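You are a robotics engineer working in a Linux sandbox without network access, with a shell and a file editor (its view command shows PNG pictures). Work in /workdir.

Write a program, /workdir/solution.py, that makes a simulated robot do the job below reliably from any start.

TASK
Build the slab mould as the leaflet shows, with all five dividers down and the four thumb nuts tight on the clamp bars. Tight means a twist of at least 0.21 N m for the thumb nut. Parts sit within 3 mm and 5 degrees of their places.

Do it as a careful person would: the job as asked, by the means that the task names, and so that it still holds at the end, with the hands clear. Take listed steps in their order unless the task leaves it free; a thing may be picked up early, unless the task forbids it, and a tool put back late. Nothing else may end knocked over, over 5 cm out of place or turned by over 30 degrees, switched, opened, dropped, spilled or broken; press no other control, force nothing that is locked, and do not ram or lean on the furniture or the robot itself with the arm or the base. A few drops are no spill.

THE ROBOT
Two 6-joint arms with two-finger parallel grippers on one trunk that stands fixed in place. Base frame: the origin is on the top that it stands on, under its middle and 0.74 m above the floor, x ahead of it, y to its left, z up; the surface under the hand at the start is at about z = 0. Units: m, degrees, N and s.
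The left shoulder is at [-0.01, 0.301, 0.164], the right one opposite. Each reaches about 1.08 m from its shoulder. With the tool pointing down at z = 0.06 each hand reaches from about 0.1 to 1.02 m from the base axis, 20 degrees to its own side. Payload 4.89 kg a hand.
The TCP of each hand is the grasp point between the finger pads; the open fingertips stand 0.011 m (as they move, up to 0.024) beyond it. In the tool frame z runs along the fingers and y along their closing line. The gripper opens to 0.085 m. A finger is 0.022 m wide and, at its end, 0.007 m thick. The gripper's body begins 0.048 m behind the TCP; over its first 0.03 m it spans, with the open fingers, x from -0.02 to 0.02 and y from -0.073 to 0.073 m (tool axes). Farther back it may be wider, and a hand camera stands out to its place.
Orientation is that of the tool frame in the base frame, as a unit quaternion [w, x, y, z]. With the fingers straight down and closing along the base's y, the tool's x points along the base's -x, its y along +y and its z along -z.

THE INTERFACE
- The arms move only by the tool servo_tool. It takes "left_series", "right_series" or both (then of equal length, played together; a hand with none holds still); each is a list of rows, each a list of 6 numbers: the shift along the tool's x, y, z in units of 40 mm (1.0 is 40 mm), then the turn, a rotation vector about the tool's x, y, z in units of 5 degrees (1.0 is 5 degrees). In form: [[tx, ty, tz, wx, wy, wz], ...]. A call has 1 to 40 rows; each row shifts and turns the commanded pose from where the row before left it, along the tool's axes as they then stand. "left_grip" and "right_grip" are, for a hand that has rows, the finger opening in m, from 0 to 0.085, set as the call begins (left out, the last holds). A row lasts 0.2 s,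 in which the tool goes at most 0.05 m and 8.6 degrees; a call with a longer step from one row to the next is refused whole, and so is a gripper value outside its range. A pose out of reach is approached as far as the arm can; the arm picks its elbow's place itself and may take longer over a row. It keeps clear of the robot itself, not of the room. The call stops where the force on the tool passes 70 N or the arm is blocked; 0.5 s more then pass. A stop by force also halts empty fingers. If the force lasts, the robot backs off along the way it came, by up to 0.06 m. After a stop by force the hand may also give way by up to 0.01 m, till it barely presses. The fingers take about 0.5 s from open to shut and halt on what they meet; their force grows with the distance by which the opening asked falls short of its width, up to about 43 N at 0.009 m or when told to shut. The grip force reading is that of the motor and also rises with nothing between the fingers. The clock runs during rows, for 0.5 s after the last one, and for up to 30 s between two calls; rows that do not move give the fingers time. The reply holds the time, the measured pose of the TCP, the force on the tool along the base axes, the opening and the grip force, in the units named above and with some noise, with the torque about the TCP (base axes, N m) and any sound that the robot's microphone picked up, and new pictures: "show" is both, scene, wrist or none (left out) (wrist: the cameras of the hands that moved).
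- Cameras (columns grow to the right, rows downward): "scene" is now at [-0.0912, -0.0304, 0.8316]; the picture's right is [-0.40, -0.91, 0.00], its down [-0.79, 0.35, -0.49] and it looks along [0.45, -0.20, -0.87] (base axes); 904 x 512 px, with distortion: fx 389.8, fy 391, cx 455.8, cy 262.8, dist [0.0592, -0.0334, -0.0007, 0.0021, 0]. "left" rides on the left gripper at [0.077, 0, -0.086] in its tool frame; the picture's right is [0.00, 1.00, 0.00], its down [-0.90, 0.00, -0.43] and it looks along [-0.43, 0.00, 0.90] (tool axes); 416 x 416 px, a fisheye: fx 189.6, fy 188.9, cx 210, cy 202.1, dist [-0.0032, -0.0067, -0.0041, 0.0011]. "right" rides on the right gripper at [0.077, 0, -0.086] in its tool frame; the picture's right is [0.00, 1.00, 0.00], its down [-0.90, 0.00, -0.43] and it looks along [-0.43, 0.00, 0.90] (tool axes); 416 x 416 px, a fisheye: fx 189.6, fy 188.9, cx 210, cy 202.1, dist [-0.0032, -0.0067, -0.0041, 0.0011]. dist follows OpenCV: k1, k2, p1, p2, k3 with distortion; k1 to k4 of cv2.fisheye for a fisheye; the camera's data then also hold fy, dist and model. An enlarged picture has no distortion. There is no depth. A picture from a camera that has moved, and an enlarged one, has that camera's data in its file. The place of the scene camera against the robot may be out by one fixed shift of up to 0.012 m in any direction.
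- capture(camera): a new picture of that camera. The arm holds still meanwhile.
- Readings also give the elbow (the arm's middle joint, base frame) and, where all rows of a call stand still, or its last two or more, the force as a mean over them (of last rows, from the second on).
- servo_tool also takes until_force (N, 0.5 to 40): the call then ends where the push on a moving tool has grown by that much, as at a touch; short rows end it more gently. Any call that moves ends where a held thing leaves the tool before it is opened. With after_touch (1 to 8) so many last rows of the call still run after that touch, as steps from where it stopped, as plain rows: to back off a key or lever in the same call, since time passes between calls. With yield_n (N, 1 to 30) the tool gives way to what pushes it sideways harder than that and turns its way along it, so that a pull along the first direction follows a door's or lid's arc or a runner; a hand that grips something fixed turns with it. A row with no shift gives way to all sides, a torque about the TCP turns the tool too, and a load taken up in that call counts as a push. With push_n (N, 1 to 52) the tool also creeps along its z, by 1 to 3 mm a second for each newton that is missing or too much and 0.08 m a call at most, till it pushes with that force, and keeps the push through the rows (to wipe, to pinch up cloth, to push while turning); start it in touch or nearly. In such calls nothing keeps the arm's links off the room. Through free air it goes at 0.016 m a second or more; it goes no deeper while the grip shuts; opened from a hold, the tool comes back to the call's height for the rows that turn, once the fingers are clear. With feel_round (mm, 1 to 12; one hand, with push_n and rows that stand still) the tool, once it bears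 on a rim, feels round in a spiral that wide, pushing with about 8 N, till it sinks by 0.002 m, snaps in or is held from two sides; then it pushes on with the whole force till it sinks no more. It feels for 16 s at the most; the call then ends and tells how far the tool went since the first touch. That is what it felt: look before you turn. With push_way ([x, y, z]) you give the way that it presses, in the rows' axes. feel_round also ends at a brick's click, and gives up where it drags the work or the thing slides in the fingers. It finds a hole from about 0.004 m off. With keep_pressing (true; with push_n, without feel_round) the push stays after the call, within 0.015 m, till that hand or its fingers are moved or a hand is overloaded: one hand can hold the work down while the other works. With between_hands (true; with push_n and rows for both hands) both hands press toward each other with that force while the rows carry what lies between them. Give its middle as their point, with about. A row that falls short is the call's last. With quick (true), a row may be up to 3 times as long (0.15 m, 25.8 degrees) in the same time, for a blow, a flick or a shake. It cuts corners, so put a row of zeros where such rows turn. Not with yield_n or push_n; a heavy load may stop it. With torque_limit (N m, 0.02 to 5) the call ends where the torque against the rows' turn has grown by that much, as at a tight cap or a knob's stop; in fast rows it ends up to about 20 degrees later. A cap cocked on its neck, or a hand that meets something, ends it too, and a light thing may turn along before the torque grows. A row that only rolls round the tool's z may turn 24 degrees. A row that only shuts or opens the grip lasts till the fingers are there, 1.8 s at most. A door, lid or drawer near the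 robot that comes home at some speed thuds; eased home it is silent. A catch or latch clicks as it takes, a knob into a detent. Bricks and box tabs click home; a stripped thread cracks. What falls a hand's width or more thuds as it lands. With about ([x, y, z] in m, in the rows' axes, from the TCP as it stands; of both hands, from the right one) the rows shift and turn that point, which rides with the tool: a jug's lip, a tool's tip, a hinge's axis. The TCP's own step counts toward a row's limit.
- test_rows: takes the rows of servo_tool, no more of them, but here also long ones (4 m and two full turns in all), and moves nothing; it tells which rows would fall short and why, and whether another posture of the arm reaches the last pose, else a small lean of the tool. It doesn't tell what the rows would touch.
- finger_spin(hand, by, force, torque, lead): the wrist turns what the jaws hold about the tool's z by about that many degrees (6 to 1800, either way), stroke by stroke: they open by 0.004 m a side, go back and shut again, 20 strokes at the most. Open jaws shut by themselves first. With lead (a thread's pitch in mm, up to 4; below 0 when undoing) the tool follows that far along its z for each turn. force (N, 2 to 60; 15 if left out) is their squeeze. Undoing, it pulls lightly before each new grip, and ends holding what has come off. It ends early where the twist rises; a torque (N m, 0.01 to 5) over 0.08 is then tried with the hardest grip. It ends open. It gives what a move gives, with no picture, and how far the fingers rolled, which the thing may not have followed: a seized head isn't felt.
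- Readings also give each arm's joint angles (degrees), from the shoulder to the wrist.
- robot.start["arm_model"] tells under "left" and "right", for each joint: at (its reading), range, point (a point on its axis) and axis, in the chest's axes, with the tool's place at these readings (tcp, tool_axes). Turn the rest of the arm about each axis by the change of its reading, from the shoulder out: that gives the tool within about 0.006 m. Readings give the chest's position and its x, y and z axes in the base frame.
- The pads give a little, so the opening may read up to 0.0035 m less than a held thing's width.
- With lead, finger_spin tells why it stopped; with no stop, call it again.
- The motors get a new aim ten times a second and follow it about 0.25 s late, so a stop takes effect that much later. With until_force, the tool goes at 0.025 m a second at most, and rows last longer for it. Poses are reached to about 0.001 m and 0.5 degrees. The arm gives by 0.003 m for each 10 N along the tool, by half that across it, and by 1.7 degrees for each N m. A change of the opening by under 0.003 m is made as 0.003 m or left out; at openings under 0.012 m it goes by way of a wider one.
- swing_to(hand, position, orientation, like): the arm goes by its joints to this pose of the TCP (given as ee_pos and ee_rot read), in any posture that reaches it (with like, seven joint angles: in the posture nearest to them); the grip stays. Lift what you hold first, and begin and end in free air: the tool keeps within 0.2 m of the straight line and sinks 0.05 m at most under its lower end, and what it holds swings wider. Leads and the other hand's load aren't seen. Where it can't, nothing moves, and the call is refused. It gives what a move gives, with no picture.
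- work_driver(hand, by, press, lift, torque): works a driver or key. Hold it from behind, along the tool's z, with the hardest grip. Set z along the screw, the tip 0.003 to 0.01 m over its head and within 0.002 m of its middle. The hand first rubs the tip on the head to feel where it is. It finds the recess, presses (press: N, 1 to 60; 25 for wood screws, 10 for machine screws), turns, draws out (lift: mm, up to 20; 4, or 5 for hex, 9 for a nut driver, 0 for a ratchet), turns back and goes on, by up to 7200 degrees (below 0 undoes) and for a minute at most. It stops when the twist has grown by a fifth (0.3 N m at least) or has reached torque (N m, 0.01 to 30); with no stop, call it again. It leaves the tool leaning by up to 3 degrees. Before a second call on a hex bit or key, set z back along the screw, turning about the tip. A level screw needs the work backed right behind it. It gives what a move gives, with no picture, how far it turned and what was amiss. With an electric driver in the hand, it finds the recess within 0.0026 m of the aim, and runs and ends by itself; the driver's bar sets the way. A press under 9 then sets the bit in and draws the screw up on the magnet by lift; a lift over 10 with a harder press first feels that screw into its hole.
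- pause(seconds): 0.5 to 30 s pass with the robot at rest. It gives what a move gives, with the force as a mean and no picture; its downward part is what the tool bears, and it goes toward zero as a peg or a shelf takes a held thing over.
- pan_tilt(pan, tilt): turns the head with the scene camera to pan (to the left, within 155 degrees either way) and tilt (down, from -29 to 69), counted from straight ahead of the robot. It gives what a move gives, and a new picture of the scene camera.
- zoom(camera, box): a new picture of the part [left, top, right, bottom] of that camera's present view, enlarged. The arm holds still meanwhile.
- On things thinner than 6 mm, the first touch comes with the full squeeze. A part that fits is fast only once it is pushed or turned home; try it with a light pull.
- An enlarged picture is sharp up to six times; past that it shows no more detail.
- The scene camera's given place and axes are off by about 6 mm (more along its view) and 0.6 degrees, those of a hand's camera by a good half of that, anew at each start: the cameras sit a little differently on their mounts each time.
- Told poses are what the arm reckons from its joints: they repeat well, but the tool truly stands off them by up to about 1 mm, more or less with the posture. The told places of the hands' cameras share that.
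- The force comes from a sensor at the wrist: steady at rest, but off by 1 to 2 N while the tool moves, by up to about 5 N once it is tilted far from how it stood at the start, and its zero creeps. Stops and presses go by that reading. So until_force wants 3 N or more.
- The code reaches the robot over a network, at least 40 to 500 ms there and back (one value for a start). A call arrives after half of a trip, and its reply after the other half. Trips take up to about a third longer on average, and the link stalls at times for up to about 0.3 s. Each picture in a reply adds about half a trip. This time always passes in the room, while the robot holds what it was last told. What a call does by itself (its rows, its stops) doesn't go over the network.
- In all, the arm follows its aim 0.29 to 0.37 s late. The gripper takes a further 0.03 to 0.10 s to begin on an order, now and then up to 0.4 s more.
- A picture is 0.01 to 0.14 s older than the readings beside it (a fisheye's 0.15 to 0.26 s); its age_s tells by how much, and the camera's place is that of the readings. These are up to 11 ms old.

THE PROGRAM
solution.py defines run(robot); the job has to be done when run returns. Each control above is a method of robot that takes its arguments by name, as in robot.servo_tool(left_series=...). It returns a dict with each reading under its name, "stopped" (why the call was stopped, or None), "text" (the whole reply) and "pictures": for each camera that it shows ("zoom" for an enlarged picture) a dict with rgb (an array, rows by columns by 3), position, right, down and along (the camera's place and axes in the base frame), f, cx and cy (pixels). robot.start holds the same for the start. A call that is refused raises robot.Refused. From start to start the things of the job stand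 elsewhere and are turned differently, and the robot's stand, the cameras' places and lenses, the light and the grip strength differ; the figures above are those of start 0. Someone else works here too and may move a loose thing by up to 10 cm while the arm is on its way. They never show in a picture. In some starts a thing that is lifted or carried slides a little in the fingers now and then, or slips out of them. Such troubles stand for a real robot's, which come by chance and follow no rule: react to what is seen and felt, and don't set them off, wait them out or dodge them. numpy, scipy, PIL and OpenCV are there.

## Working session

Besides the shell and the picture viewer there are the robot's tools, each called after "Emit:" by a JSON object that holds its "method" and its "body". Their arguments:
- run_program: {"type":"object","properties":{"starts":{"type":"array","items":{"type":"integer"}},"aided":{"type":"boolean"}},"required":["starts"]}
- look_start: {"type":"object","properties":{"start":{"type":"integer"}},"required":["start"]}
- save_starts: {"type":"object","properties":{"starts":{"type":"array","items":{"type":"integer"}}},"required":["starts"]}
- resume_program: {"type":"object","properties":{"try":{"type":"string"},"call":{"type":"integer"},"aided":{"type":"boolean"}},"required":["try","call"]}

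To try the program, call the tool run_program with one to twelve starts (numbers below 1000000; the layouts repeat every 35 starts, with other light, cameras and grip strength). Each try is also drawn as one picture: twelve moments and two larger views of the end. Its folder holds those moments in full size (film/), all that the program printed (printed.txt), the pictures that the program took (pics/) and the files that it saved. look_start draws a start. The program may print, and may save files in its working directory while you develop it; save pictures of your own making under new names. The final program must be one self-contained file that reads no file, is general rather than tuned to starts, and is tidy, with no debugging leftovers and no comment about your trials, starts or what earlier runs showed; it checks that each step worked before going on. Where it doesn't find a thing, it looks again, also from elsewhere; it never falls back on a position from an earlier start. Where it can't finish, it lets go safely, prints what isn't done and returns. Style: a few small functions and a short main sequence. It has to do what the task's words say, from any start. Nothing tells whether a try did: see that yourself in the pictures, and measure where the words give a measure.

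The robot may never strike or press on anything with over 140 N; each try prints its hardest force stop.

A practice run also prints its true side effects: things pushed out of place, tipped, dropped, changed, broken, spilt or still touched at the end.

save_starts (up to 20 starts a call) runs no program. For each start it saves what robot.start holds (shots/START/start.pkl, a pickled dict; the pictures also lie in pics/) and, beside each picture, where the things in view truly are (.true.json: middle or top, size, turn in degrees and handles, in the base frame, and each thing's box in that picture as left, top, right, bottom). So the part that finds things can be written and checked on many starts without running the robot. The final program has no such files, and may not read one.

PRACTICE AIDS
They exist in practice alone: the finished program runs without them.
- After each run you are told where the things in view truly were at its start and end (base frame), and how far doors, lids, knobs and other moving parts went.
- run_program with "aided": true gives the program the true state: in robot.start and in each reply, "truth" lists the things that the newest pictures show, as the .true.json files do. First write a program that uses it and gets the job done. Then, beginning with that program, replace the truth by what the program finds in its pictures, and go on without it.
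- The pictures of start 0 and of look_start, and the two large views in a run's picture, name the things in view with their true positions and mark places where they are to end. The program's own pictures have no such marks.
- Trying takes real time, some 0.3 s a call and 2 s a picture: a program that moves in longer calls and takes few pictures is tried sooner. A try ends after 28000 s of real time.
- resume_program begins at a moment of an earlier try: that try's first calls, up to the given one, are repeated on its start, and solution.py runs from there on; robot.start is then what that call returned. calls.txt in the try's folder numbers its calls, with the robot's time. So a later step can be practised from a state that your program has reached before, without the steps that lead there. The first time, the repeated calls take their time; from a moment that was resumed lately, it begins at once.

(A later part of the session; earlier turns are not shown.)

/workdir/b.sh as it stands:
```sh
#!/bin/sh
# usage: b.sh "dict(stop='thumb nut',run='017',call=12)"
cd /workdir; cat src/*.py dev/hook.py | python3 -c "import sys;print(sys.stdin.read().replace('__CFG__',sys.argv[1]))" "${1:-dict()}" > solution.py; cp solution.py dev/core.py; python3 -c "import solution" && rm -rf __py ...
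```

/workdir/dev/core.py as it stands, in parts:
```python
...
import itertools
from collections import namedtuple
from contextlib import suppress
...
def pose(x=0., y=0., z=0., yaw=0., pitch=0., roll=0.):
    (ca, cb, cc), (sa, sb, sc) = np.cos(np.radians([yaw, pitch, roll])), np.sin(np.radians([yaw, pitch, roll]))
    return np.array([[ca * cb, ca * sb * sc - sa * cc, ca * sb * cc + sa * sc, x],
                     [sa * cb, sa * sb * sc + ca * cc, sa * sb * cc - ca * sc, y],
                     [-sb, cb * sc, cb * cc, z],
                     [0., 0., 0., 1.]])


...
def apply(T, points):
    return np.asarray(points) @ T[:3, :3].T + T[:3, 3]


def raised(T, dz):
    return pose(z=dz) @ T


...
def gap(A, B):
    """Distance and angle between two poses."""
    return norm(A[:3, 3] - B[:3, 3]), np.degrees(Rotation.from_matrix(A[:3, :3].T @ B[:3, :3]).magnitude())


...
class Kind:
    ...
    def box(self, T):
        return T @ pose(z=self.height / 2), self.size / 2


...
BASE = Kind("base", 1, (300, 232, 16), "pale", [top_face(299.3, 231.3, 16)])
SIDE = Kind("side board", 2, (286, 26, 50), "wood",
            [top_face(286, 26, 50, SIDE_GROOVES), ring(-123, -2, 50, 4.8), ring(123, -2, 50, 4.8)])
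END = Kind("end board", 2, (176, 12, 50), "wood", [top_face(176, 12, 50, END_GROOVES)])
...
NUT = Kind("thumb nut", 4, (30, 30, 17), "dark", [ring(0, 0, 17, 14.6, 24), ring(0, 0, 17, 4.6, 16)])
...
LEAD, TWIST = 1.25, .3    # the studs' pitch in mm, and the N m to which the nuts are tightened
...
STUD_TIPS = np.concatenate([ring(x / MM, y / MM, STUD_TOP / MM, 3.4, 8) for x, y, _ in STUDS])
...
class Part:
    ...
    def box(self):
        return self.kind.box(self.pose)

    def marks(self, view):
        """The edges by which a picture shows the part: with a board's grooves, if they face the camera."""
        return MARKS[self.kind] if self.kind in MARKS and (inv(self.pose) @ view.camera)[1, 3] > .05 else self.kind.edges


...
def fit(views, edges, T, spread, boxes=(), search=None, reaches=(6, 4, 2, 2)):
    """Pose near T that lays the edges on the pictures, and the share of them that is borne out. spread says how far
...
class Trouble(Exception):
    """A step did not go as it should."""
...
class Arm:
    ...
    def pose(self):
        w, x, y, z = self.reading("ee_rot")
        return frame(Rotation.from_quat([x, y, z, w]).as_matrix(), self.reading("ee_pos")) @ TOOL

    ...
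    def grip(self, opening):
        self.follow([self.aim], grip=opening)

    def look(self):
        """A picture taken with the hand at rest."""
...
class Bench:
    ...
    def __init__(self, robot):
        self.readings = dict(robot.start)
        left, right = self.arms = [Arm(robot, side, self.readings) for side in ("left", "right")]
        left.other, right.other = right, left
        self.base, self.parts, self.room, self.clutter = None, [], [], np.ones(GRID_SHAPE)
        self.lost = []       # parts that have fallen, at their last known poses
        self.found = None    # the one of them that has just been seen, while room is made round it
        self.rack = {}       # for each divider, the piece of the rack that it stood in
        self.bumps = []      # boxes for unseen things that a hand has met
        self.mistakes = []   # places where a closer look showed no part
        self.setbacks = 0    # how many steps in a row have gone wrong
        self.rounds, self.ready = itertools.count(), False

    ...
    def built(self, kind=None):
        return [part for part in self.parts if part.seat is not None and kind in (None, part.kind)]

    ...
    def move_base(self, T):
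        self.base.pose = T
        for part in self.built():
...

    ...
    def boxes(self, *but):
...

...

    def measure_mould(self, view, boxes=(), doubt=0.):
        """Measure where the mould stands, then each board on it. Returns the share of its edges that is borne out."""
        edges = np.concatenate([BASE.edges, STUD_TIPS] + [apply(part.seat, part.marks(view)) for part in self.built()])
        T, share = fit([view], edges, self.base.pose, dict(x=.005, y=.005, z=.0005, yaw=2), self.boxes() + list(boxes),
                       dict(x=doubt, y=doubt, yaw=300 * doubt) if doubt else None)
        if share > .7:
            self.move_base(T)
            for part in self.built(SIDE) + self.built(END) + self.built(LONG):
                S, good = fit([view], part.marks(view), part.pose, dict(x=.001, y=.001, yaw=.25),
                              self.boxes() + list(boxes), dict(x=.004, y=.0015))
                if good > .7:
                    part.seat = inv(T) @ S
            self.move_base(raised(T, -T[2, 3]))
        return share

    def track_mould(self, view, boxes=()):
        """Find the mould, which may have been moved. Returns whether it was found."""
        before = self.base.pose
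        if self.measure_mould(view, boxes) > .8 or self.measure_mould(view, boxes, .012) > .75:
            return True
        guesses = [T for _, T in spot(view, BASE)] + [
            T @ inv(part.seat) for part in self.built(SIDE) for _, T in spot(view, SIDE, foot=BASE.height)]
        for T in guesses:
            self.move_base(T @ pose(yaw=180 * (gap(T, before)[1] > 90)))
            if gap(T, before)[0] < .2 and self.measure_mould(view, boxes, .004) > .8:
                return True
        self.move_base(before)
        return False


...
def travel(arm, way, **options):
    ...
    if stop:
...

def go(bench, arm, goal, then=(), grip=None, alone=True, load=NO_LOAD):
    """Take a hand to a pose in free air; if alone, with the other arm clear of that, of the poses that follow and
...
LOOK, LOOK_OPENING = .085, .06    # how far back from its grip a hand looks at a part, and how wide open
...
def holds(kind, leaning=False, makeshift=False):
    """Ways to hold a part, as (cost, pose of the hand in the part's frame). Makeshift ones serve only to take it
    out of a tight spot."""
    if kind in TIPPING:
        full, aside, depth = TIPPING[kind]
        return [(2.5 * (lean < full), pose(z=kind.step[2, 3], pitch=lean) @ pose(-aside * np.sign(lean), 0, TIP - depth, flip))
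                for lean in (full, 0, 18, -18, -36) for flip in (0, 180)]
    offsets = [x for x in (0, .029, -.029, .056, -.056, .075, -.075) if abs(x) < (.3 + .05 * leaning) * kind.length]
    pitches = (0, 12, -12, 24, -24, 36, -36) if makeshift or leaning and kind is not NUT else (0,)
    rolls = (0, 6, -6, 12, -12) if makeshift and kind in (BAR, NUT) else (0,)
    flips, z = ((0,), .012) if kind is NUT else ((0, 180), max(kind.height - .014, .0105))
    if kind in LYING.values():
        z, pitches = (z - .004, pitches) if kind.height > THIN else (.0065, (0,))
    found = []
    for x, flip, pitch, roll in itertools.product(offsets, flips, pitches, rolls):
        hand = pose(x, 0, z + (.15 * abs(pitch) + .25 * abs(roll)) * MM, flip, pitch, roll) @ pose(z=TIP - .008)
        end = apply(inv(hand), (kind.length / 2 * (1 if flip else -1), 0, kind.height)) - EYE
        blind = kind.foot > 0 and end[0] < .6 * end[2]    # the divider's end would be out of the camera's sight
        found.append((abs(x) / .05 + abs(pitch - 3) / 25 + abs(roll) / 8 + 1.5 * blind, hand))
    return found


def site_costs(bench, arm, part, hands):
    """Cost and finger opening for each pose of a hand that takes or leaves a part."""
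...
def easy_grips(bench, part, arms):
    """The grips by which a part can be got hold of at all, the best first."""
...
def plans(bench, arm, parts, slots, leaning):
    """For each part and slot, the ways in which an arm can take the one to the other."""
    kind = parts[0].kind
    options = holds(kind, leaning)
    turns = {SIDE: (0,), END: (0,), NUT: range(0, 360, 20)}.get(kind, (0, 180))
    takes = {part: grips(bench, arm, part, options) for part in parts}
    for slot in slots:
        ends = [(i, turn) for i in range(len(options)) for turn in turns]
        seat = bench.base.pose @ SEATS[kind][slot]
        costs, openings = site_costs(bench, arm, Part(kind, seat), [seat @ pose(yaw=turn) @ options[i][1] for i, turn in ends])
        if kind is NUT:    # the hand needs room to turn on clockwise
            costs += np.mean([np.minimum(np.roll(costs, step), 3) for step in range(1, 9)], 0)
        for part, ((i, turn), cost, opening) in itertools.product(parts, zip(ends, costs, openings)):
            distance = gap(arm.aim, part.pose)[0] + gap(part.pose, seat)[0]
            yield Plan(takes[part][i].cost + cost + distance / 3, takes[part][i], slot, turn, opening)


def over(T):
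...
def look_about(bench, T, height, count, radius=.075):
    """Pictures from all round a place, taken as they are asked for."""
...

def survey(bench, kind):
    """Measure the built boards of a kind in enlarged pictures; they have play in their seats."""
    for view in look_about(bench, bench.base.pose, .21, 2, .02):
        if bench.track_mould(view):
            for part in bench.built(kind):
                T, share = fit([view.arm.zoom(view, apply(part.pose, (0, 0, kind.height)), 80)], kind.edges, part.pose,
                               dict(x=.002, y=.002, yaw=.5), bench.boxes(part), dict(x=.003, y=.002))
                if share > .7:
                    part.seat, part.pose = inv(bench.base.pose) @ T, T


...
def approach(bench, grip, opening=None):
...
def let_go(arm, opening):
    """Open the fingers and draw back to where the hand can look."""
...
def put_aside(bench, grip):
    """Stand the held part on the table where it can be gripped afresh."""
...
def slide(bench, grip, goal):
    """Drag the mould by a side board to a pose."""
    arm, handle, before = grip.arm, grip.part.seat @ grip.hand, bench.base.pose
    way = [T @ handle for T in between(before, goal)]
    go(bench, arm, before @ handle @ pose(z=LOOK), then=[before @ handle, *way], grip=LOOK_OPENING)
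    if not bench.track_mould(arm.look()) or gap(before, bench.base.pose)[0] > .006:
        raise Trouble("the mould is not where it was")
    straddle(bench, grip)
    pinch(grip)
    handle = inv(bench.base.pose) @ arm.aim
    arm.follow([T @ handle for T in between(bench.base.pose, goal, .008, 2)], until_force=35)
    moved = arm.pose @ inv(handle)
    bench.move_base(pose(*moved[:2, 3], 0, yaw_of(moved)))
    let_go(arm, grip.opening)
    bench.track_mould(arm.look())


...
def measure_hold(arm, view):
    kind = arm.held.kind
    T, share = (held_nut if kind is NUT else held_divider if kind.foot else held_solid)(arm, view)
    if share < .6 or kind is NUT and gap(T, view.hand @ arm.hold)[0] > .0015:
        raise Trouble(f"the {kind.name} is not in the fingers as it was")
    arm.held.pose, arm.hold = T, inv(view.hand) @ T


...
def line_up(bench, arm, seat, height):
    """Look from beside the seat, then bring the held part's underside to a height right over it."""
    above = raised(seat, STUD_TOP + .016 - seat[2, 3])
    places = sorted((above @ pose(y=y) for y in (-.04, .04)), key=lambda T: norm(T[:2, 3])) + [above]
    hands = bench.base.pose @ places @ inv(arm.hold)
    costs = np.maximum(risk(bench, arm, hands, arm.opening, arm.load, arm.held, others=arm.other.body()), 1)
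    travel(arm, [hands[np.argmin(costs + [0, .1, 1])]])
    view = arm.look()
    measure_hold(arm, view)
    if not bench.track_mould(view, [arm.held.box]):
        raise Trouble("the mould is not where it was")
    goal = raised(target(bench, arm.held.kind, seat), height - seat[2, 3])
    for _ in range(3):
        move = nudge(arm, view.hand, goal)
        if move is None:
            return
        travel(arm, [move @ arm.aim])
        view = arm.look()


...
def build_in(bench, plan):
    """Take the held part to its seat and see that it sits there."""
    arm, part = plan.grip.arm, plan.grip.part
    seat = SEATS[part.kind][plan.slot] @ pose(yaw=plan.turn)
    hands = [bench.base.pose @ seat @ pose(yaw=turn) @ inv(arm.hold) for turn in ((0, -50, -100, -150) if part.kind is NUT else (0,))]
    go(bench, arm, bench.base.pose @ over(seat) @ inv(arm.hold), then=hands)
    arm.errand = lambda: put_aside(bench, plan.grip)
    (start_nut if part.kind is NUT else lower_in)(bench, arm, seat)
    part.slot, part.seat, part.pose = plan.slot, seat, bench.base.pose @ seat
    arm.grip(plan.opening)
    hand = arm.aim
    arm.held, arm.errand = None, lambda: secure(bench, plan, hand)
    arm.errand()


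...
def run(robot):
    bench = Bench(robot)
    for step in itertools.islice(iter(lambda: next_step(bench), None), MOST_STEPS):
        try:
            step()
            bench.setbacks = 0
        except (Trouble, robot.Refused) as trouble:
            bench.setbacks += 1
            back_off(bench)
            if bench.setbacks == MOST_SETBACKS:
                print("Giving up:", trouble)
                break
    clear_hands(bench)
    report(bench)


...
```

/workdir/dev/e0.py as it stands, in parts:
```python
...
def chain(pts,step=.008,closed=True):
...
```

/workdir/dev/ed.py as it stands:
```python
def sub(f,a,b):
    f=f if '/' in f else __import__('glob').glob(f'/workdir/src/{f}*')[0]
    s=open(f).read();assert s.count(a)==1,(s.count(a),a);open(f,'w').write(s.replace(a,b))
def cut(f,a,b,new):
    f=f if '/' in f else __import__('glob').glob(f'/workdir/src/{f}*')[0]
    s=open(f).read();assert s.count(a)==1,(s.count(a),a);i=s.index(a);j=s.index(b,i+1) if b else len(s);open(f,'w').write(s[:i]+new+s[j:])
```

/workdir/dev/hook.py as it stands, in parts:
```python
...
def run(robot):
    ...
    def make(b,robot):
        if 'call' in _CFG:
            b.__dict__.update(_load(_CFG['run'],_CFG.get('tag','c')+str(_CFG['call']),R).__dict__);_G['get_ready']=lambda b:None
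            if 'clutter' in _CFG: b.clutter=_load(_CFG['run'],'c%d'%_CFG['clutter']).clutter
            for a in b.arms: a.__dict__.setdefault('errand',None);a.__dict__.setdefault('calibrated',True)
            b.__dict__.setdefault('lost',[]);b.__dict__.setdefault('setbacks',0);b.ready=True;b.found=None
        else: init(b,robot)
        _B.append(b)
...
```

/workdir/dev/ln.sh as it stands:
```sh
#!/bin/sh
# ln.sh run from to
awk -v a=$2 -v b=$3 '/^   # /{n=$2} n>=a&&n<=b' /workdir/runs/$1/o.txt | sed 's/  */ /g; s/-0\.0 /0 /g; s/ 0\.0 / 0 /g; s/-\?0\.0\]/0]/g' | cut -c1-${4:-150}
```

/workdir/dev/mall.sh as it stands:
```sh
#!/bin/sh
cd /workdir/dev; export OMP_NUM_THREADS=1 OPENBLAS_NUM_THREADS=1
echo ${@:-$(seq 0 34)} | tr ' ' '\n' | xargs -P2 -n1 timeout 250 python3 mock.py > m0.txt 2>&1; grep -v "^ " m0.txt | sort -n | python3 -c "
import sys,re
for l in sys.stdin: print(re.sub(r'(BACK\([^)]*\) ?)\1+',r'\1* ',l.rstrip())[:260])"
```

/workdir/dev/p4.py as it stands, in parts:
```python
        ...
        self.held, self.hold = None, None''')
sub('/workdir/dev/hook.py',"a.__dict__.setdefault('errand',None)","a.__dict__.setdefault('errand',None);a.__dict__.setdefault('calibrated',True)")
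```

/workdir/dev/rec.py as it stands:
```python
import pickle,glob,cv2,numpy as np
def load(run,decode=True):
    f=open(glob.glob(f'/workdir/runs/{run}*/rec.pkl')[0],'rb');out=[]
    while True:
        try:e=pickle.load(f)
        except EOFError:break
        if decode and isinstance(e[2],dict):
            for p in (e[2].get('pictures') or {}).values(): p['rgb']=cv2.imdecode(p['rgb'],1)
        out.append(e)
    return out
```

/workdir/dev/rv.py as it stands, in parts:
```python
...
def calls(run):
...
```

View /workdir/dev/m.jpg

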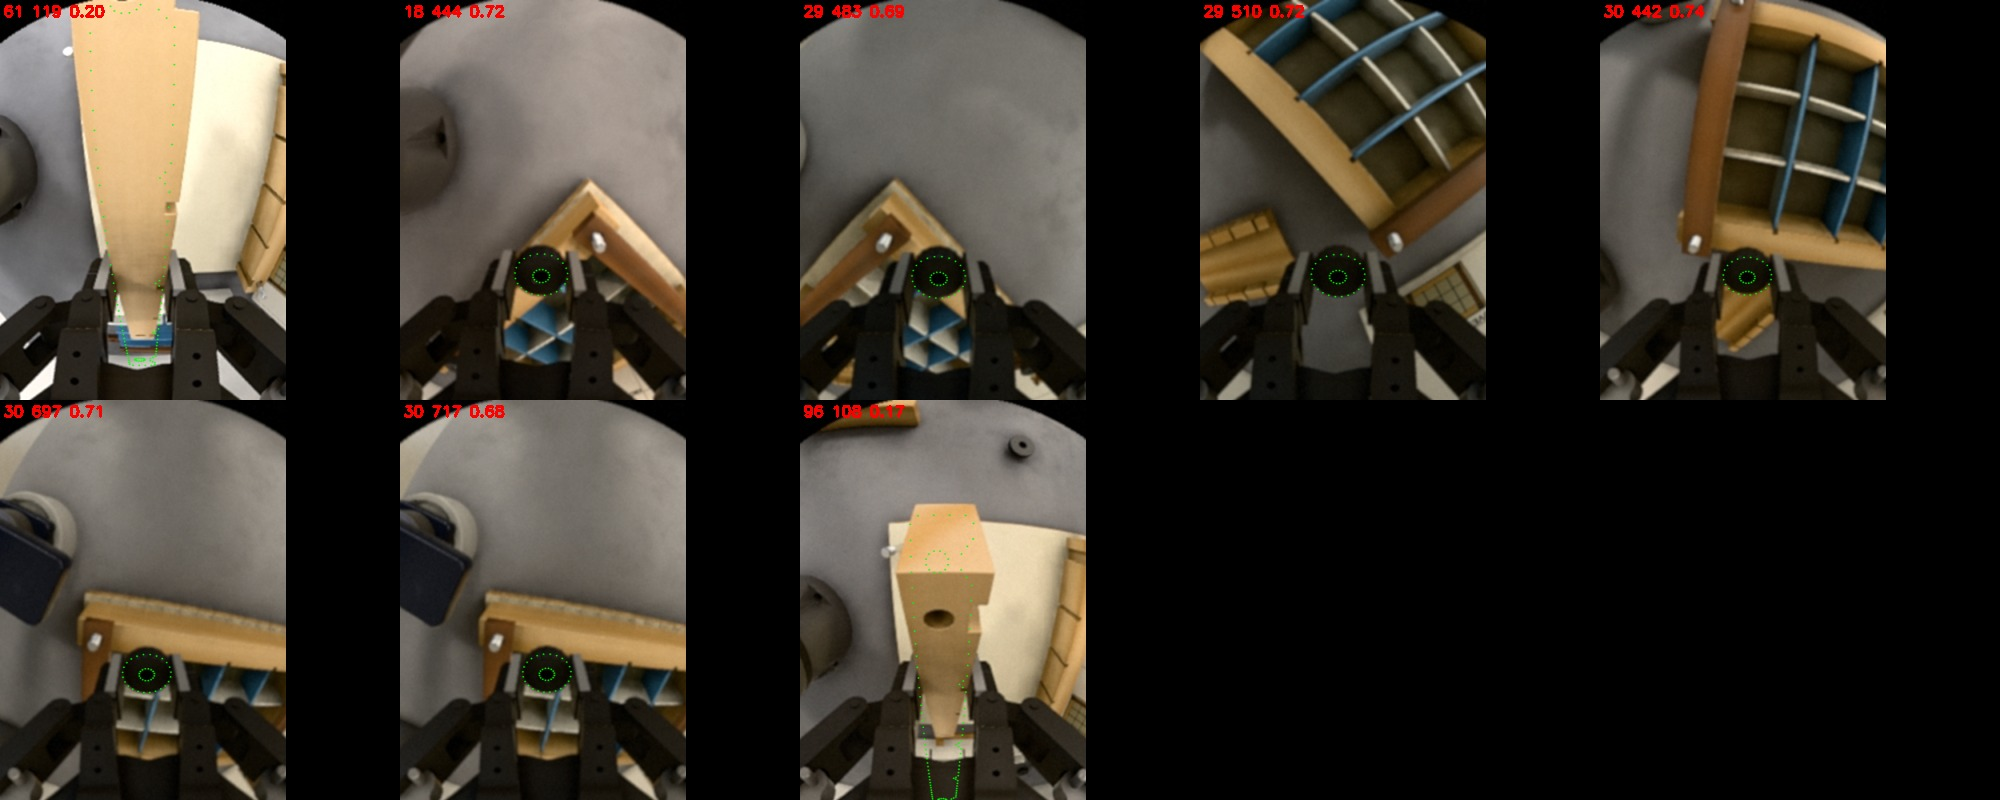

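```bash
cd /workdir; dev/ln.sh 041_start96 456 592 | grep -E "^(>|!!|==)|STOP|mould" | grep -v "STOP touch" | cut -c1-190; dev/ln.sh 041_start96 201 213 | cut -c1-170
```

```text
 mould 0.96 [328.1 -436.7 0 | 91.3 0 0] s0(-0.5 -0.7 0.2) s1(0.0 -0.8 -0.1) e1(1.3 2.9 0.2) e0(-0.3 1.1 0.1) l0(0 0.5 0.3) l1(0 1.6 0.2)
===== thumb nut call 456 t 1080.3 cpu 454
> inspect grip 0.1 right thumb nut[348.7 -201.2 0 | 0 0.0 0] hand[0.0 0 29.0 | 15.0 0 0] o44
!! TROUBLE the right arm has no free way
> back_off
===== thumb nut call 456 t 1080.3 cpu 478
> inspect grip 0.1 right thumb nut[348.7 -201.2 0 | 0 0.0 0] hand[0.0 0 29.0 | 15.0 0 0] o44
!! TROUBLE the right arm has no free way
> back_off
===== thumb nut call 456 t 1080.3 cpu 502
> inspect grip 0.1 right thumb nut[348.7 -201.2 0 | 0 0.0 0] hand[0.0 0 29.0 | 15.0 0 0] o44
!! TROUBLE the right arm has no free way
> back_off
===== thumb nut call 456 t 1080.3 cpu 526
> inspect grip 0.1 right thumb nut[348.7 -201.2 0 | 0 0.0 0] hand[0.0 0 29.0 | 15.0 0 0] o44
> take grip 0.1 right thumb nut[349.4 -200.1 0 | 0 0.0 0] hand[0.0 0 29.0 | 15.0 0 0] o44
> build_in plan 0.4 slot2 turn280 grip 0.1 right thumb nut[350.0 -200.0 0 | 0 0.0 0] hand[0.0 0 29.0 | 15.0 0 0] o44
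 mould 0.95 [329.6 -436.1 0 | 91.2 0 0] s0(-0.4 -0.7 0.2) s1(-0.1 0.1 -0.3) e1(1.3 2.9 0.2) e0(-0.6 0.7 0.0) l0(0 0.3 0.3) l1(0 1.6 0.3)
 # 477 t1308 R 0 by=1800 lead=1.25 torque=0.3 [423.8 -308.9 105.1 | -6.9 0.5 0] F -0.25 -0.32 0.01 M 0.04 0.04 0.01 w44.3 STOP the twist at the wrist 
 mould 0.96 [328.6 -434.7 0 | 91.8 0 0] s0(-0.3 -0.7 0.0) s1(0 -0.6 -0.0) e1(1.3 2.9 0.2) e0(-0.5 0.2 0.0) l0(0 0.3 0.2) l1(0 1.2 0.3)
===== thumb nut call 483 t 1315.9 cpu 552
> inspect grip 0.1 left thumb nut[175.6 -87.5 0 | 0 0.0 0] hand[0.0 0 29.0 | -60.0 0 0] o44
> take grip 0.1 left thumb nut[176.0 -87.3 0 | 0 0.0 0] hand[0.0 0 29.0 | -60.0 0 0] o44
> build_in plan 0.5 slot3 turn220 grip 0.1 left thumb nut[176.7 -87.3 0 | 0 0.0 0] hand[0.0 0 29.0 | -60.0 0 0] o44
 mould 0.89 [328.6 -434.2 0 | 91.6 0 0] s0(-0.9 -0.6 0.0) s1(1.9 -0.5 0.0) e1(1.3 2.9 0.2) e0(-0.5 0.2 0.0) l0(0 0.3 0.2) l1(0 1.9 0.3)
 # 505 t1529 L 0 by=1800 lead=1.25 torque=0.3 [226.6 -313.2 105.0 | -82.1 0.6 0.1] F 0.05 -0.27 0.45 M 0.07 0.05 -0.01 w42.5 STOP the twist at the wri
 mould 0.82 [328.4 -432.7 0 | 91.3 0 0] s0(-1.7 -0.9 0.0) s1(2.3 -0.8 -0.1) e1(1.3 2.9 0.2) e0(-0.9 0.4 0.0) l0(0 0.3 0.2) l1(0 1.6 0.2)
===== thumb nut call 511 t 1537.3 cpu 570
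> slide grip 0.9 right side board[426.2 -432.1 16.0 | 91.4 0 0] hand[-29.0 0 53.0 | 180.0 0 0] o40 [328.4 -412.7 0 | 91.3 0 0]
 mould 0.93 [328.7 -434.4 0 | 91.4 0 0] s0(-0.6 -0.9 0.1) s1(0.2 -0.5 -0.2) e1(1.3 0.7 0.3) e0(-0.9 0.1 0.0) l0(0 0.5 0.2) l1(0 1.5 0.2)
 mould 0.92 [328.8 -420.4 0 | 94.1 0 0] s0(-0.5 -0.8 0.1) s1(-0.1 -0.6 -0.0) e1(1.3 0.4 0.4) e0(-1.3 0.1 0.1) l0(0 0.6 0.1) l1(0 1.5 0.1)
===== thumb nut call 524 t 1559.9 cpu 571
> slide grip 0.9 right side board[426.4 -413.9 16.0 | 94.2 0 0] hand[-29.0 0 53.0 | 180.0 0 0] o40 [328.8 -400.4 0 | 94.1 0 0]
 mould 0.95 [328.8 -420.2 0 | 94.1 0 0] s0(-0.3 -0.9 0.1) s1(0 -0.6 -0.1) e1(1.7 0.2 0.4) e0(-0.9 0.2 0.2) l0(0 0.6 0.1) l1(0 1.6 0.1)
 mould 0.90 [329.5 -408.5 0 | 96.6 0 0] s0(-0.3 -0.9 0.1) s1(-0.1 -0.5 -0.1) e1(1.7 0.1 0.4) e0(-1.2 0.2 0.2) l0(0 0.6 0.1) l1(0 1.7 0.1)
===== thumb nut call 536 t 1577.6 cpu 572
> slide grip 0.9 right side board[426.8 -397.5 16.0 | 96.8 0 0] hand[-29.0 0 53.0 | 180.0 0 0] o40 [329.5 -388.5 0 | 96.6 0 0]
 mould 0.95 [329.4 -408.4 0 | 96.6 0 0] s0(-0.4 -0.9 0.1) s1(0.0 -0.7 -0.1) e1(2.5 0.2 0.3) e0(-1.2 0.2 0.2) l0(0 0.6 0.1) l1(0 1.7 0.1)
 mould 0.90 [330.8 -396.3 0 | 99.1 0 0] s0(-0.4 -0.9 0.1) s1(-0.1 -0.6 -0.1) e1(2.6 0.1 0.3) e0(-1.4 0.2 0.2) l0(0 0.7 0.0) l1(0 1.7 0.1)
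===== thumb nut call 548 t 1595.3 cpu 574
> slide grip 0.9 right side board[427.6 -381.2 16.0 | 99.3 0 0] hand[-29.0 0 53.0 | 180.0 0 0] o40 [270.8 -216.3 0 | 129.1 0 0]
 mould 0.92 [330.8 -396.3 0 | 99.1 0 0] s0(-0.3 -0.8 0.1) s1(-0.1 -0.6 -0.0) e1(2.5 0.2 0.3) e0(-0.8 0.5 0.2) l0(0 0.6 0.1) l1(0 1.7 0.1)
 mould 0.64 [274.6 -219.1 0 | 129.8 0 0] s0(-0.3 -0.8 0.1) s1(-0.1 -0.6 -0.0) e1(2.5 0.2 0.3) e0(-0.8 0.5 0.2) l0(0 0.6 0.1) l1(0 1.7 0.1)
 mould 0.88 [281.7 -227.9 0 | 131.7 0 0] s0(0 -0.5 -0.1) s1(-0.4 -0.3 -0.0) e1(2.6 -0.3 0.4) e0(-0.8 0.5 0.2) l0(0 0.7 0.1) l1(0 2.4 0.0)
===== thumb nut call 560 t 1622.2 cpu 575
> inspect grip 0.1 right thumb nut[584.8 -804.4 0 | 0 0.0 0] hand[0.0 0 29.0 | -45.0 0 0] o44
> take grip 0.1 right thumb nut[585.9 -805.4 0 | 0 0.0 0] hand[0.0 0 29.0 | -45.0 0 0] o44
> build_in plan 0.6 slot0 turn240 grip 0.1 right thumb nut[586.2 -806.0 0 | 0 0.0 0] hand[0.0 0 29.0 | -45.0 0 0] o44
 mould 0.81 [281.6 -227.5 0 | 131.7 0 0] s0(0.1 -0.6 -0.1) s1(1.3 0 -0.0) e1(2.6 -0.3 0.4) e0(-1.8 0.8 0.1) l0(0 1.0 0.0) l1(0 2.1 0.1)
 # 584 t1828 R 0 by=1800 lead=1.25 torque=0.3 [436.3 -254.1 105.9 | -11.2 -0.8 -0.3] F -0.06 -0.84 0.19 M 0.06 0.03 0.02 w41.8 STOP the twist at the w
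 mould 0.81 [281.5 -227.9 0 | 131.4 0 0] s0(0.1 -0.7 0.0) s1(0.6 -0.6 -0.0) e1(2.6 -0.3 0.4) e0(-2.3 -1.4 0.2) l0(0 1.0 0.1) l1(0 2.2 0.2)
===== thumb nut call 590 t 1836.0 cpu 581
> inspect grip 0.1 right thumb nut[448.5 -822.9 0 | 0 0.0 0] hand[0.0 0 29.0 | -60.0 0 0] o44
> take grip 0.1 right thumb nut[448.2 -822.4 0 | 0 0.0 0] hand[0.0 0 29.0 | -60.0 0 0] o44
 # 201 t418 R 1 LOOK [342.6 -568.8 152.4 | -0.4 23.7 -0.4] F -0.6 -1.54 -0.4 M 0.17 -0.07 -0.1 w60.5 
 mould 0.96 [315.5 -449.1 0 | 89.3 0 0] s0(0.1 -1.1 -0.1) s1(0.8 -0.2 0.1) e1(0.1 0.4 0.0) e0(-0.5 0.3 0.1)
===== long divider call 201 t 418.5 cpu 65
> slide grip 0.3 right side board[413.6 -450.3 16.0 | 89.2 0 0] hand[0.0 0 53.0 | 180.0 0 0] o40 [330.5 -429.1 0 | 89.3 0 0]
 # 202 t452 R 12 grip=0.06 [413.8 -450.6 154.6 | -91.1 0.1 -0.2] F -0.7 -1.1 0.1 M 0.13 -0.08 -0.01 w60.5 
 # 203 t453 R 1 LOOK [413.8 -450.6 154.6 | -91.0 0.1 -0.1] F -0.77 -1.27 0.08 M 0.18 -0.08 -0.02 w60.5 
 mould 0.94 [316.0 -450.0 0 | 89.3 0 0] s0(0.3 -1.2 -0.1) s1(0.4 -0.4 0.0) e1(-0.1 0.5 0.0) e0(-0.9 0.1 0.2)
 # 204 t454 R 2 grip=0.04 [414.3 -450.8 109.2 | -91.0 0.2 -0.2] F -0.3 -1.0 0.4 M 0.12 -0.02 0.01 w40.3 
 # 205 t457 R 1 until_force=6 [414.3 -450.9 69.2 | -91.0 0.1 -0.2] F -0.5 -0.4 0.7 M 0.04 -0.07 0 w40.3 
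 # 206 t458 R 1 LOOK [414.3 -450.9 69.3 | -91.0 0.1 -0.1] F -0.56 -0.46 0.51 M 0.02 -0.07 0.01 w40.3 
 # 207 t459 R 1 grip=0.0 [414.1 -450.8 69.3 | -91.0 0.2 -0.2] F -1.46 -0.33 0.97 M 0.02 -0.05 -0.01 w26.0 
 # 208 t460 R 1 LOOK [414.1 -450.8 69.3 | -91.0 0.2 -0.2] F -1.82 -0.32 0.56 M 0.01 -0.08 0.01 w26.0 
 # 209 t462 R 4 until_force=35 [427.5 -431.8 69.0 | -90.2 -0.2 -0.3] F -5.8 -7.8 0.3 M -0.01 0.03 0.48 w26.4 
 # 210 t464 R 1 grip=0.04 [427.4 -431.6 69.0 | -90.2 -0.2 -0.3] F -0.68 -0.97 0.14 M 0.08 -0.08 0.01 w40.0 
 # 211 t465 R 1 [429.2 -429.6 114.7 | -90.6 0.2 0.1] F -0.9 -0.8 0 M 0.1 -0.09 -0.02 w40.0 
 # 212 t467 R 1 grip=0.06 [429.7 -430.0 154.5 | -90.6 0.2 0.1] F -1.2 -0.4 -0.3 M 0.05 -0.14 -0.02 w60.1 
 # 213 t468 R 1 LOOK [429.7 -430.0 154.5 | -90.6 0.2 0.1] F -0.96 -0.47 -0.11 M 0.04 -0.09 -0.02 w60.1 
 mould 0.88 [329.2 -436.6 0 | 91.4 0 0] s0(1.0 -1.3 -0.2) s1(0.3 -0.6 -0.1) e1(0.6 0.9 0.4) e0(-1.8 0.1 0.1)
===== long divider call 213 t 467.6 cpu 112
> survey end board
```

```bash
cd /workdir/dev; cat > e1.py <<'E'
from ed import *
cut('35','    def measure_mould(','            for part in self.built(SIDE) + self.built(END)','''    def measure_mould(self, view, doubt=0.):
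        """Measure where the mould stands, then each board on it. Returns the share of its edges that is borne out."""
        held = [arm.held.kind.box(arm.pose @ arm.hold) for arm in self.arms if arm.held]
        edges = np.concatenate([BASE.edges, STUD_TIPS] + [apply(part.seat, part.marks(view)) for part in self.built()])
        T, share = fit([view], edges, self.base.pose, dict(x=.005, y=.005, z=.0005, yaw=2), self.boxes() + held,
                       dict(x=doubt, y=doubt, yaw=300 * doubt) if doubt else None)
        if share > .7:
            self.move_base(T)
''')
sub('35','''self.boxes() + list(boxes), dict(x=.004, y=.0015))''','''self.boxes() + held, dict(x=.004, y=.0015))''')
sub('35','def track_mould(self, view, boxes=()):','def track_mould(self, view):')
sub('35','self.measure_mould(view, boxes) > .8 or self.measure_mould(view, boxes, .012) > .75','self.measure_mould(view) > .8 or self.measure_mould(view, .012) > .75')
sub('35','self.measure_mould(view, boxes, .004)','self.measure_mould(view, .004)')
sub('45','''def survey(bench, kind):''','''def find_mould(bench, view):
    """Measure the mould in a picture or, failing that, from higher up all round it."""
    if not any(map(bench.track_mould, itertools.chain([view], look_about(bench, bench.base.pose, .28, 4)))):
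        raise Trouble("the mould is not to be seen")


def survey(bench, kind):''')
sub('50','''    if not bench.track_mould(arm.look()) or gap(before, bench.base.pose)[0] > .006:
        raise Trouble("the mould is not where it was")
''','''    find_mould(bench, arm.look())
    if gap(before, bench.base.pose)[0] > .006:
        raise Trouble("the mould is not where it was")
''')
sub('50','''    let_go(arm, grip.opening)
    bench.track_mould(arm.look())
''','''    let_go(arm, grip.opening)
    find_mould(bench, arm.look())
''')
sub('50','''    if not bench.track_mould(view, [arm.held.box]):
        raise Trouble("the mould is not where it was")
''','''    beside = inv(bench.base.pose) @ arm.aim
    find_mould(bench, view)
    if gap(bench.base.pose @ beside, arm.aim)[0] > .01:
        go(bench, arm, bench.base.pose @ over(seat) @ inv(arm.hold))
        view = arm.look()
''')
sub('50','''    if share < .6 or kind is NUT and gap(T, view.hand @ arm.hold)[0] > .0015:
''','''    if share < .45 or (gap(T, view.hand @ arm.hold)[0] > .0015 if kind is NUT else share < .6):
''')
sub('40','''        found.append((abs(x) / .05 + abs(pitch - 3) / 25 + abs(roll) / 8 + 1.5 * blind, hand))
''','''        lopsided = kind.standing is SIDE and abs(x) > .04    # its weight may turn it in the fingers
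        found.append((abs(x) / .05 + abs(pitch - 3) / 25 + abs(roll) / 8 + 1.5 * (blind or lopsided), hand))
''')
sub('40','''        costs, openings = site_costs(bench, arm, Part(kind, seat), [seat @ pose(yaw=turn) @ options[i][1] for i, turn in ends])
''','''        hands = np.array([seat @ pose(yaw=turn) @ options[i][1] for i, turn in ends])
        costs, openings = site_costs(bench, arm, Part(kind, seat), hands)
''')
sub('40','''        for part, ((i, turn), cost, opening) in itertools.product''','''        for tried in bench.tries[kind, slot][1:]:    # what has gone wrong twice is rather done from another side
            costs += .4 * (hands[:, :3, 0] @ tried[:3, 0] > .8)
        for part, ((i, turn), cost, opening) in itertools.product''')
sub('50','''    arm.errand = lambda: put_aside(bench, plan.grip)
    (start_nut''','''    arm.errand = lambda: put_aside(bench, plan.grip)
    bench.tries[part.kind, plan.slot].append(arm.aim)
    (start_nut''')
sub('35','''        self.setbacks = 0 ''','''        self.tries = defaultdict(list)    # for each kind and slot, the poses from which a hand has tried to fill it
        self.setbacks = 0 ''')
sub('10','from collections import namedtuple','from collections import defaultdict, namedtuple')
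sub('/workdir/dev/hook.py',"b.__dict__.setdefault('lost',[]);","b.__dict__.setdefault('lost',[]);b.__dict__.setdefault('tries',defaultdict(list));")
E
python3 e1.py; ../b.sh; cat mock.py
```

```text
import core,sys,pickle,time,traceback
from core import *
from core import _e6 as e6,_fmt
from layouts import truth
ROOMS=pickle.load(open('/workdir/dev/rooms.pkl','rb'))
V='-v' in sys.argv
LOG=[]
def say(*a):
    LOG.append(' '.join(map(str,a)))
    if V: print(*a)
class R:
    class Refused(Exception): pass
class FV:
    def __init__(s,a): s.hand=a.aim; s.arm=a
def setpose(a,T):
    x,y,z,w=Rotation.from_matrix((T@TOOL)[:3,:3]).as_quat();a.readings[a.side+'_ee_rot']=[w,x,y,z];a.readings[a.side+'_ee_pos']=T[:3,3].tolist();a.aim=T
ST={}
def follow(a,poses,grip=None,**o):
    if grip is not None: a.readings[a.side+'_gripper_width']=grip or ST['w']
    b=ST['b'];ST['rows']+=len(poses)
    if 'true' in ST and ST['true']:
        balls=a.linkage.balls(poses,a.opening)[0][:,-19:]
        d=box_overlap(balls,ST['true']()).max()
        if d>0: say('TOUCH%s%.0f'%(a.side[0],d*1e3),*([e6(poses[-1]),[(i,j) for i in range(19) for j,x in enumerate(ST['true']()) if box_overlap(balls[:,i:i+1],[x]).max()>0]] if V else []))
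        d=a.linkage.balls(poses,a.opening)[1].max()
        if d>.001: say('OWN%s%.0f'%(a.side[0],d*1e3))
    setpose(a,poses[-1])
Arm.follow=follow
Arm.look=lambda a:FV(a)
def refresh(b,v,p): ST['w']=p.kind.width;return True
Bench.refresh=refresh
Bench.confirm=lambda b,v,p,*a:refresh(b,v,p)
Bench.track_mould=lambda b,*a:ST.__setitem__('w',.026) or True
Bench.sits=lambda *a:True
core.measure_hold=lambda a,v:setattr(a.held,'pose',v.hand@a.hold)
core.held_nut=lambda a,v:(v.hand@a.hold,1)
def lower(b,a,seat):
    line_up(b,a,seat,(RIM if a.held.kind in(END,LONG,CROSS) else STUD_TOP)+.005);a.move(b.base.pose@seat@inv(a.hold))
core.lower_in=core.start_nut=lower;core.spin_tight=lambda a:True;core.press_home=lambda *a:0.
core.survey=lambda b,k:len(list(look_about(b,b.base.pose,.21,2,.02)))==2 or say("NOSURVEY")
def mock_cal(bench,arm):
    old=core.refine;core.refine=lambda *a:(len(a[0])<3 and say('CAL%d'%len(a[0])),(np.zeros(9),np.ones(3)))[1]
    FV.camera=np.eye(4);FV.sees=lambda s,p,*a:np.ones(len(p),bool)
    try: CAL(bench,arm)
    finally: core.refine=old
CAL=core.calibrate;core.calibrate=mock_cal
def room_of(s,B):
    room=ROOMS[s];lf=[r for r in room if r[1][0]<.01];walls=[r for r in room if r[1][0]>.01]
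    leaves=[(pose(.075,0,.13,pitch=30),.15),(pose(.17,0,.13,pitch=-8.7),.132)]
    if not lf or s==7: lf=[(pose(.516,B[1,3])@l,np.array([.004,.218,h])) for l,h in leaves]
    if not any(h[0]<1 for _,h in walls): walls.append((pose(lf[0][0][0,3]+.645),np.array([.53,2,2])))
    if not any(h[1]<1 for _,h in walls): walls.append((pose(0,-1.49 if B[1,3]<-.4 else -1.335),np.array([2,.495,2])))
    far=[T[0,3]-.5 for T,h in walls if h[0]<1][0];right=[T[1,3]+.5 for T,h in walls if h[1]<1][0]
    lf=lf+[(pose(far-.215,right+1.6)@l,np.array([.004,.218,h])) for l,h in leaves]
    return lf+[(pose(far,B[1,3]+1.2,.178),np.array([.055,1,.025]))]+sorted(walls,key=lambda w:w[1][0])
def one(s,jig=None):
    LOG.clear();r=R();r.start=pickle.load(open(f'/workdir/shots/{s}/start.pkl','rb'));T=truth(s)
    t=[t for t in T if 'base' in t['name']][0];B=pose(*t['centre'][:2],0,t['yaw']);room=room_of(s,B)
    parts=[Part(k,pose(*t['centre'][:2],k.foot,t['yaw'])) for k in ORDER for t in T if t['name']==k.name]
    base=Part(BASE,B)
    if s==32: parts.append(Part(NUT,pose(.672,-.781)))
    if jig: jig(base,parts,room)
    ST.clear();ST['rows']=0;ST['w']=.026
    ST['true']=lambda:[(base.pose@pose(x,y,STUD_TOP/2),np.array([.004,.004,STUD_TOP/2])) for x,y,_ in STUDS]+room
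    init=Bench.__init__
    def make(b,robot): init(b,robot);ST['b']=b
    def stock(b,views):
        if not b.parts:
            b.parts=parts[:]
            for p in parts: b.put(p,p.pose)
    def fbr(b,v): b.base=base;b.room=room
    Bench.__init__=make;Bench.take_stock=stock;core.find_base_and_room=fbr;core.find_room=lambda *a:room;core.sightings=lambda *a:[]
    t0=time.process_time()
    try: core._run(r)
    except Trouble as e: say('FAILED',e)
    finally: Bench.__init__=init
    b=ST['b']
    print(s,'OK ' if len(b.built())==15 else 'BAD%d'%len(b.built()),'cpu%.0f rows%d'%(time.process_time()-t0,ST['rows']),*([] if V else LOG),flush=True)
    return b
G=core.__dict__
def short(plan): return '%s%s%.1f'%({'clamp bar':'b','thumb nut':'n'}.get(plan.grip.part.kind.name,plan.grip.part.kind.name[0]),plan.grip.arm.side[0].upper(),plan.cost)
core._trace(G,'build_in',lambda b,p:say(_fmt(p) if V else short(p)) if V or p.cost>1.6 else None)
core._trace(G,'slide',lambda b,g,T:say('SLIDE%s%.1f'%(g.arm.side[0],g.cost),np.round((T-b.base.pose)[:2,3]*1e3).astype(int).tolist(),round(wrap(yaw_of(T)-yaw_of(b.base.pose)))))
core._trace(G,'set_down',lambda b,g,T:say('SET%s%.1f'%(g.arm.side[0],g.cost),g.part.kind.name.split()[-1],*([_fmt(g),e6(T)] if V else [])))
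core._trace(G,'back_off',lambda *a:say('BACK(%s)'%ST.get('last')))
core._trace(Trouble,'__init__',lambda s,*a:(ST.__setitem__('last',a[0]),V and print('  !',*a)))
core.print=lambda *a:a[0].startswith("Done") or say(*a)
NB=[0]
def _limit(*a):
    NB[0]+=1
    if NB[0]>1: NB[0]=0;raise Trouble("limit")
core._trace(G,"back_off",None,_limit)
if __name__=='__main__':
    for s in [int(a) for a in sys.argv[1:] if a.isdigit()] or range(35): one(s)
```

```bash
cd /workdir; grep "=====" runs/041_start96/o.txt | tail -1; grep "by=1800" runs/041_start96/o.txt | cut -c1-260 | tail -4; grep -h "by=1800.*STOP" runs/041_*/o.txt | awk '{print $11}' | tr '\n' ' '; cd dev; python3 - <<'E'
from rv import *
C=calls('041_start96');print(C[584][2]['stopped']);print(C[584][2]['text'][-400:])
E
cat > x20.py <<'E'
_todo=[]
def next_step(bench):
    for part in bench.built(NUT):
        grip=easy_grips(bench,part,bench.arms)[0];arm=grip.arm
        approach(bench,grip,LOOK_OPENING);bench.track_mould(arm.look())
        hand=part.pose@grip.hand
        travel(arm,[hand@pose(z=.04)],grip=.044,rest=1);travel(arm,[hand],until_force=8)
        r=arm.robot.finger_spin(hand=arm.side,by=60,lead=LEAD,torque=.21);arm.readings.update(r);arm.aim=arm.pose
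        print('RESPIN',r['stopped'])
        travel(arm,[raised(arm.aim,.085)])
    return None
E
cat > e1.py <<'E'
from ed import *
sub('60','except (Trouble, robot.Refused) as trouble:','except (Trouble, robot.Refused, ValueError) as trouble:    # the last: a picture with too little to fit')
E
python3 e1.py
```

```text
===== base call 617 t 2045.3 cpu 583
   # 584 t1828 R 0 by=1800 lead=1.25 torque=0.3 [436.3 -254.1 105.9 | -11.2 -0.8 -0.3] F -0.06 -0.84 0.19 M 0.06 0.03 0.02 w41.8 STOP the twist at the wrist rose to the torque asked for EXTRA {'fingers rolled': 204.0, 'strokes': 4}
   # 609 t1938 R 0 by=1800 lead=1.25 torque=0.3 [285.8 -384.9 115.1 | -177.9 -0.7 0.6] F 0.08 0.03 0.01 M -0.06 0.05 0.03 w45.3  EXTRA {'fingers rolled': 1090.0, 'strokes': 7}
   # 610 t2002 R 0 by=1800 lead=1.25 torque=0.3 [285.3 -385.2 110.3 | -178.2 -0.8 -0.4] F -0.11 -0.24 0.01 M -0.02 0.05 0.04 w45.3  EXTRA {'fingers rolled': 900.0, 'strokes': 6}
   # 611 t2037 R 0 by=1800 lead=1.25 torque=0.3 [284.8 -385.6 109.9 | -37.2 0.3 -0.1] F 0.39 -0.04 -0.06 M -0.03 0.07 0.02 w45.3 STOP the twist at the wrist rose to the torque asked for EXTRA {'fingers rolled': 181.0, 'strokes': 4}
108.7 111.6 109.2 110.2 110.1 110.2 105.2 108.7 108.1 106.5 107.5 108.0 107.7 108.4 110.1 107.3 106.3 107.8 109.5 107.2 110.1 108.8 108.7 111.9 107.4 108.3 107.3 108.4 110.4 105.3 108.6 107.5 107.6 111.9 110.5 107.8 105.6 106.4 105.5 109.0 106.1 108.6 108.4 105.9 105.1 105.0 105.9 109.9 the twist at the wrist rose to the torque asked for
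moment: [0.06, 0.03, 0.02]
right_gripper_width: 0.0418
right_finger_force: 0.0
right_joint angles: [5.1, -3.0, 0.0, 131.1, 128.8, 90.5, 16.2]
right_elbow: [0.0369, -0.415, 0.588]
chest position: [0.0, 0.0, 0.164]
chest axes: [[1.0, 0.0, 0.0], [0.0, 1.0, 0.0], [0.0, 0.0, 1.0]]
head pan, tilt: [-34.3, 60.8]
fingers rolled: 204.0
strokes: 4
stopped: the twist at the wrist rose to the torque asked for
```

```bash
cd /workdir; ./b.sh; time dev/mall.sh 4 8 10 20 21 26 27 29 32 34; ./b.sh "dict(run='041_start96',call=617,code='x20.py')"
```

```text
4 OK  cpu108 rows934 SLIDEr0.1 [60, 0] 15 eL1.8 SETr0.1 nut SLIDEr0.1 [-45, 180] -45 SETr0.6 nut nR1.6
8 OK  cpu11 rows851 SETr0.1 nut SLIDEr0.3 [45, 0] 0 sL1.6
10 OK  cpu8 rows897 sL2.3 SLIDEr0.3 [15, 40] 0 SLIDEr0.9 [0, 260] 0
20 OK  cpu23 rows1077 SLIDEl0.2 [0, 20] 15 SETr0.2 board SLIDEr0.6 [-30, 100] 30 sL2.7 SLIDEl0.2 [0, 80] 15 lR1.9 bR1.7 SETr3.4 bar
21 OK  cpu27 rows799 TOUCHr2 TOUCHr3 SLIDEl0.2 [15, 20] 0 SETr0.9 nut
26 OK  cpu45 rows1091 SETr0.4 nut SLIDEl1.0 [75, 20] 0 sL1.7 SETr0.1 nut SLIDEr0.3 [0, 280] 0 bR1.7
27 OK  cpu22 rows862 SLIDEr0.3 [-15, -20] 15 SETr1.8 bar
29 OK  cpu11 rows861 bR2.4 SETr0.6 nut
32 OK  cpu57 rows963 SLIDEl0.3 [45, 40] 0 eL1.8 SLIDEr0.1 [0, 220] -15 SETr0.6 nut
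34 OK  cpu81 rows1093 SLIDEr0.2 [-30, 40] -30 sL2.0 SLIDEl0.2 [15, 40] 0 lR1.9 nR2.0 SETr0.1 nut
real	3m34.297s
user	6m29.370s
sys	0m7.555s
```

Emit:
{"method": "resume_program", "body": {"try": "041_start96", "call": 617}}

```text
start 96: the program ran to its end; ended at 2144 s after 28 calls; force stops 0; side effects: none; picture: runs/042_start96/film.png
truly, at the start (base frame, m): slab mould base middle [0.259, -0.466, 0.046], turned -92.0 degrees; side board middle [0.115, -0.257, 0.025], turned -178.0 degrees; end board middle [0.15, -0.145, 0.025], turned -13.0 degrees; clamp bar middle [0.276, -0.858, 0.006], turned -6.0 degrees; side board middle [0.396, -0.182, 0.025], turned -174.0 degrees; end board middle [0.379, -0.069, 0.025], turned -159.0 degrees; clamp bar middle [0.297, -0.927, 0.006], turned -7.0 degrees; long divider middle [0.29, -0.659, 0.028], turned 0.0 degrees; long divider middle [0.29, -0.692, 0.028], turned 0.0 degrees; cross divider middle [0.29, -0.725, 0.028], turned 0.0 degrees; cross divider middle [0.29, -0.758, 0.028], turned 0.0 degrees; cross divider middle [0.289, -0.791, 0.028], turned 0.0 degrees; thumb nut middle [0.176, -0.088, 0.009], turned 94.0 degrees; thumb nut middle [0.303, -0.275, 0.009], turned 65.0 degrees; thumb nut middle [0.585, -0.806, 0.009], turned 78.0 degrees; thumb nut middle [0.448, -0.823, 0.009], turned 119.0 degrees
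truly, at the end (base frame, m): slab mould base middle [0.279, -0.227, 0.046], turned -49.0 degrees; side board middle [0.205, -0.292, 0.041], turned -49.0 degrees; end board middle [0.358, -0.322, 0.041], turned 41.0 degrees; clamp bar middle [0.199, -0.135, 0.072], turned 41.0 degrees; side board middle [0.354, -0.164, 0.041], turned 131.0 degrees; end board middle [0.198, -0.136, 0.041], turned -139.0 degrees; clamp bar middle [0.359, -0.319, 0.072], turned 41.0 degrees; long divider middle [0.257, -0.248, 0.038], turned 131.0 degrees; long divider middle [0.3, -0.21, 0.038], turned -49.0 degrees; cross divider middle [0.317, -0.274, 0.038], turned 41.0 degrees; cross divider middle [0.279, -0.229, 0.038], turned 41.0 degrees; cross divider middle [0.24, -0.184, 0.038], turned 41.0 degrees; thumb nut middle [0.124, -0.198, 0.086], turned 115.0 degrees; thumb nut middle [0.274, -0.069, 0.086], turned 7.0 degrees; thumb nut middle [0.434, -0.256, 0.086], turned 100.0 degrees; thumb nut middle [0.284, -0.385, 0.086], turned 163.0 degrees
```

```bash
cd /workdir; grep -E "RESPIN|by=60" runs/042_start96/o.txt | cut -c1-260; cat runs/042_start96/printed.txt | tail -5
```

```text
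   # 623 t2071 L 0 by=60 lead=1.25 torque=0.21 [123.5 -198.5 106.9 | -87.7 0.2 -0.1] F -0.18 -0.16 0.45 M 0.03 0.03 0.0 w45.3 STOP the twist at the wrist rose to the torque asked for EXTRA {'fingers rolled': 17.0, 'strokes': 2}
RESPIN the twist at the wrist rose to the torque asked for
   # 629 t2091 L 0 by=60 lead=1.25 torque=0.21 [273.9 -69.9 107.1 | -59.0 0.1 -0.1] F -0.2 0.01 0.74 M -0.01 0.0 0.01 w43.1 STOP the twist at the wrist rose to the torque asked for EXTRA {'fingers rolled': 0.0, 'strokes': 2}
RESPIN the twist at the wrist rose to the torque asked for
   # 636 t2119 L 0 by=60 lead=1.25 torque=0.21 [283.5 -385.7 107.5 | -83.8 0.2 -0.3] F 0.12 -0.05 0.32 M -0.01 0.03 0.0 w45.3 STOP the twist at the wrist rose to the torque asked for EXTRA {'fingers rolled': 19.0, 'strokes': 2}
RESPIN the twist at the wrist rose to the torque asked for
   # 642 t2140 L 0 by=60 lead=1.25 torque=0.21 [434.7 -256.9 106.9 | -56.5 -0.1 -0.1] F 0.35 -0.32 0.39 M 0.06 0.03 0.0 w43.1 STOP the twist at the wrist rose to the torque asked for EXTRA {'fingers rolled': 7.0, 'strokes': 2}
RESPIN the twist at the wrist rose to the torque asked for
```

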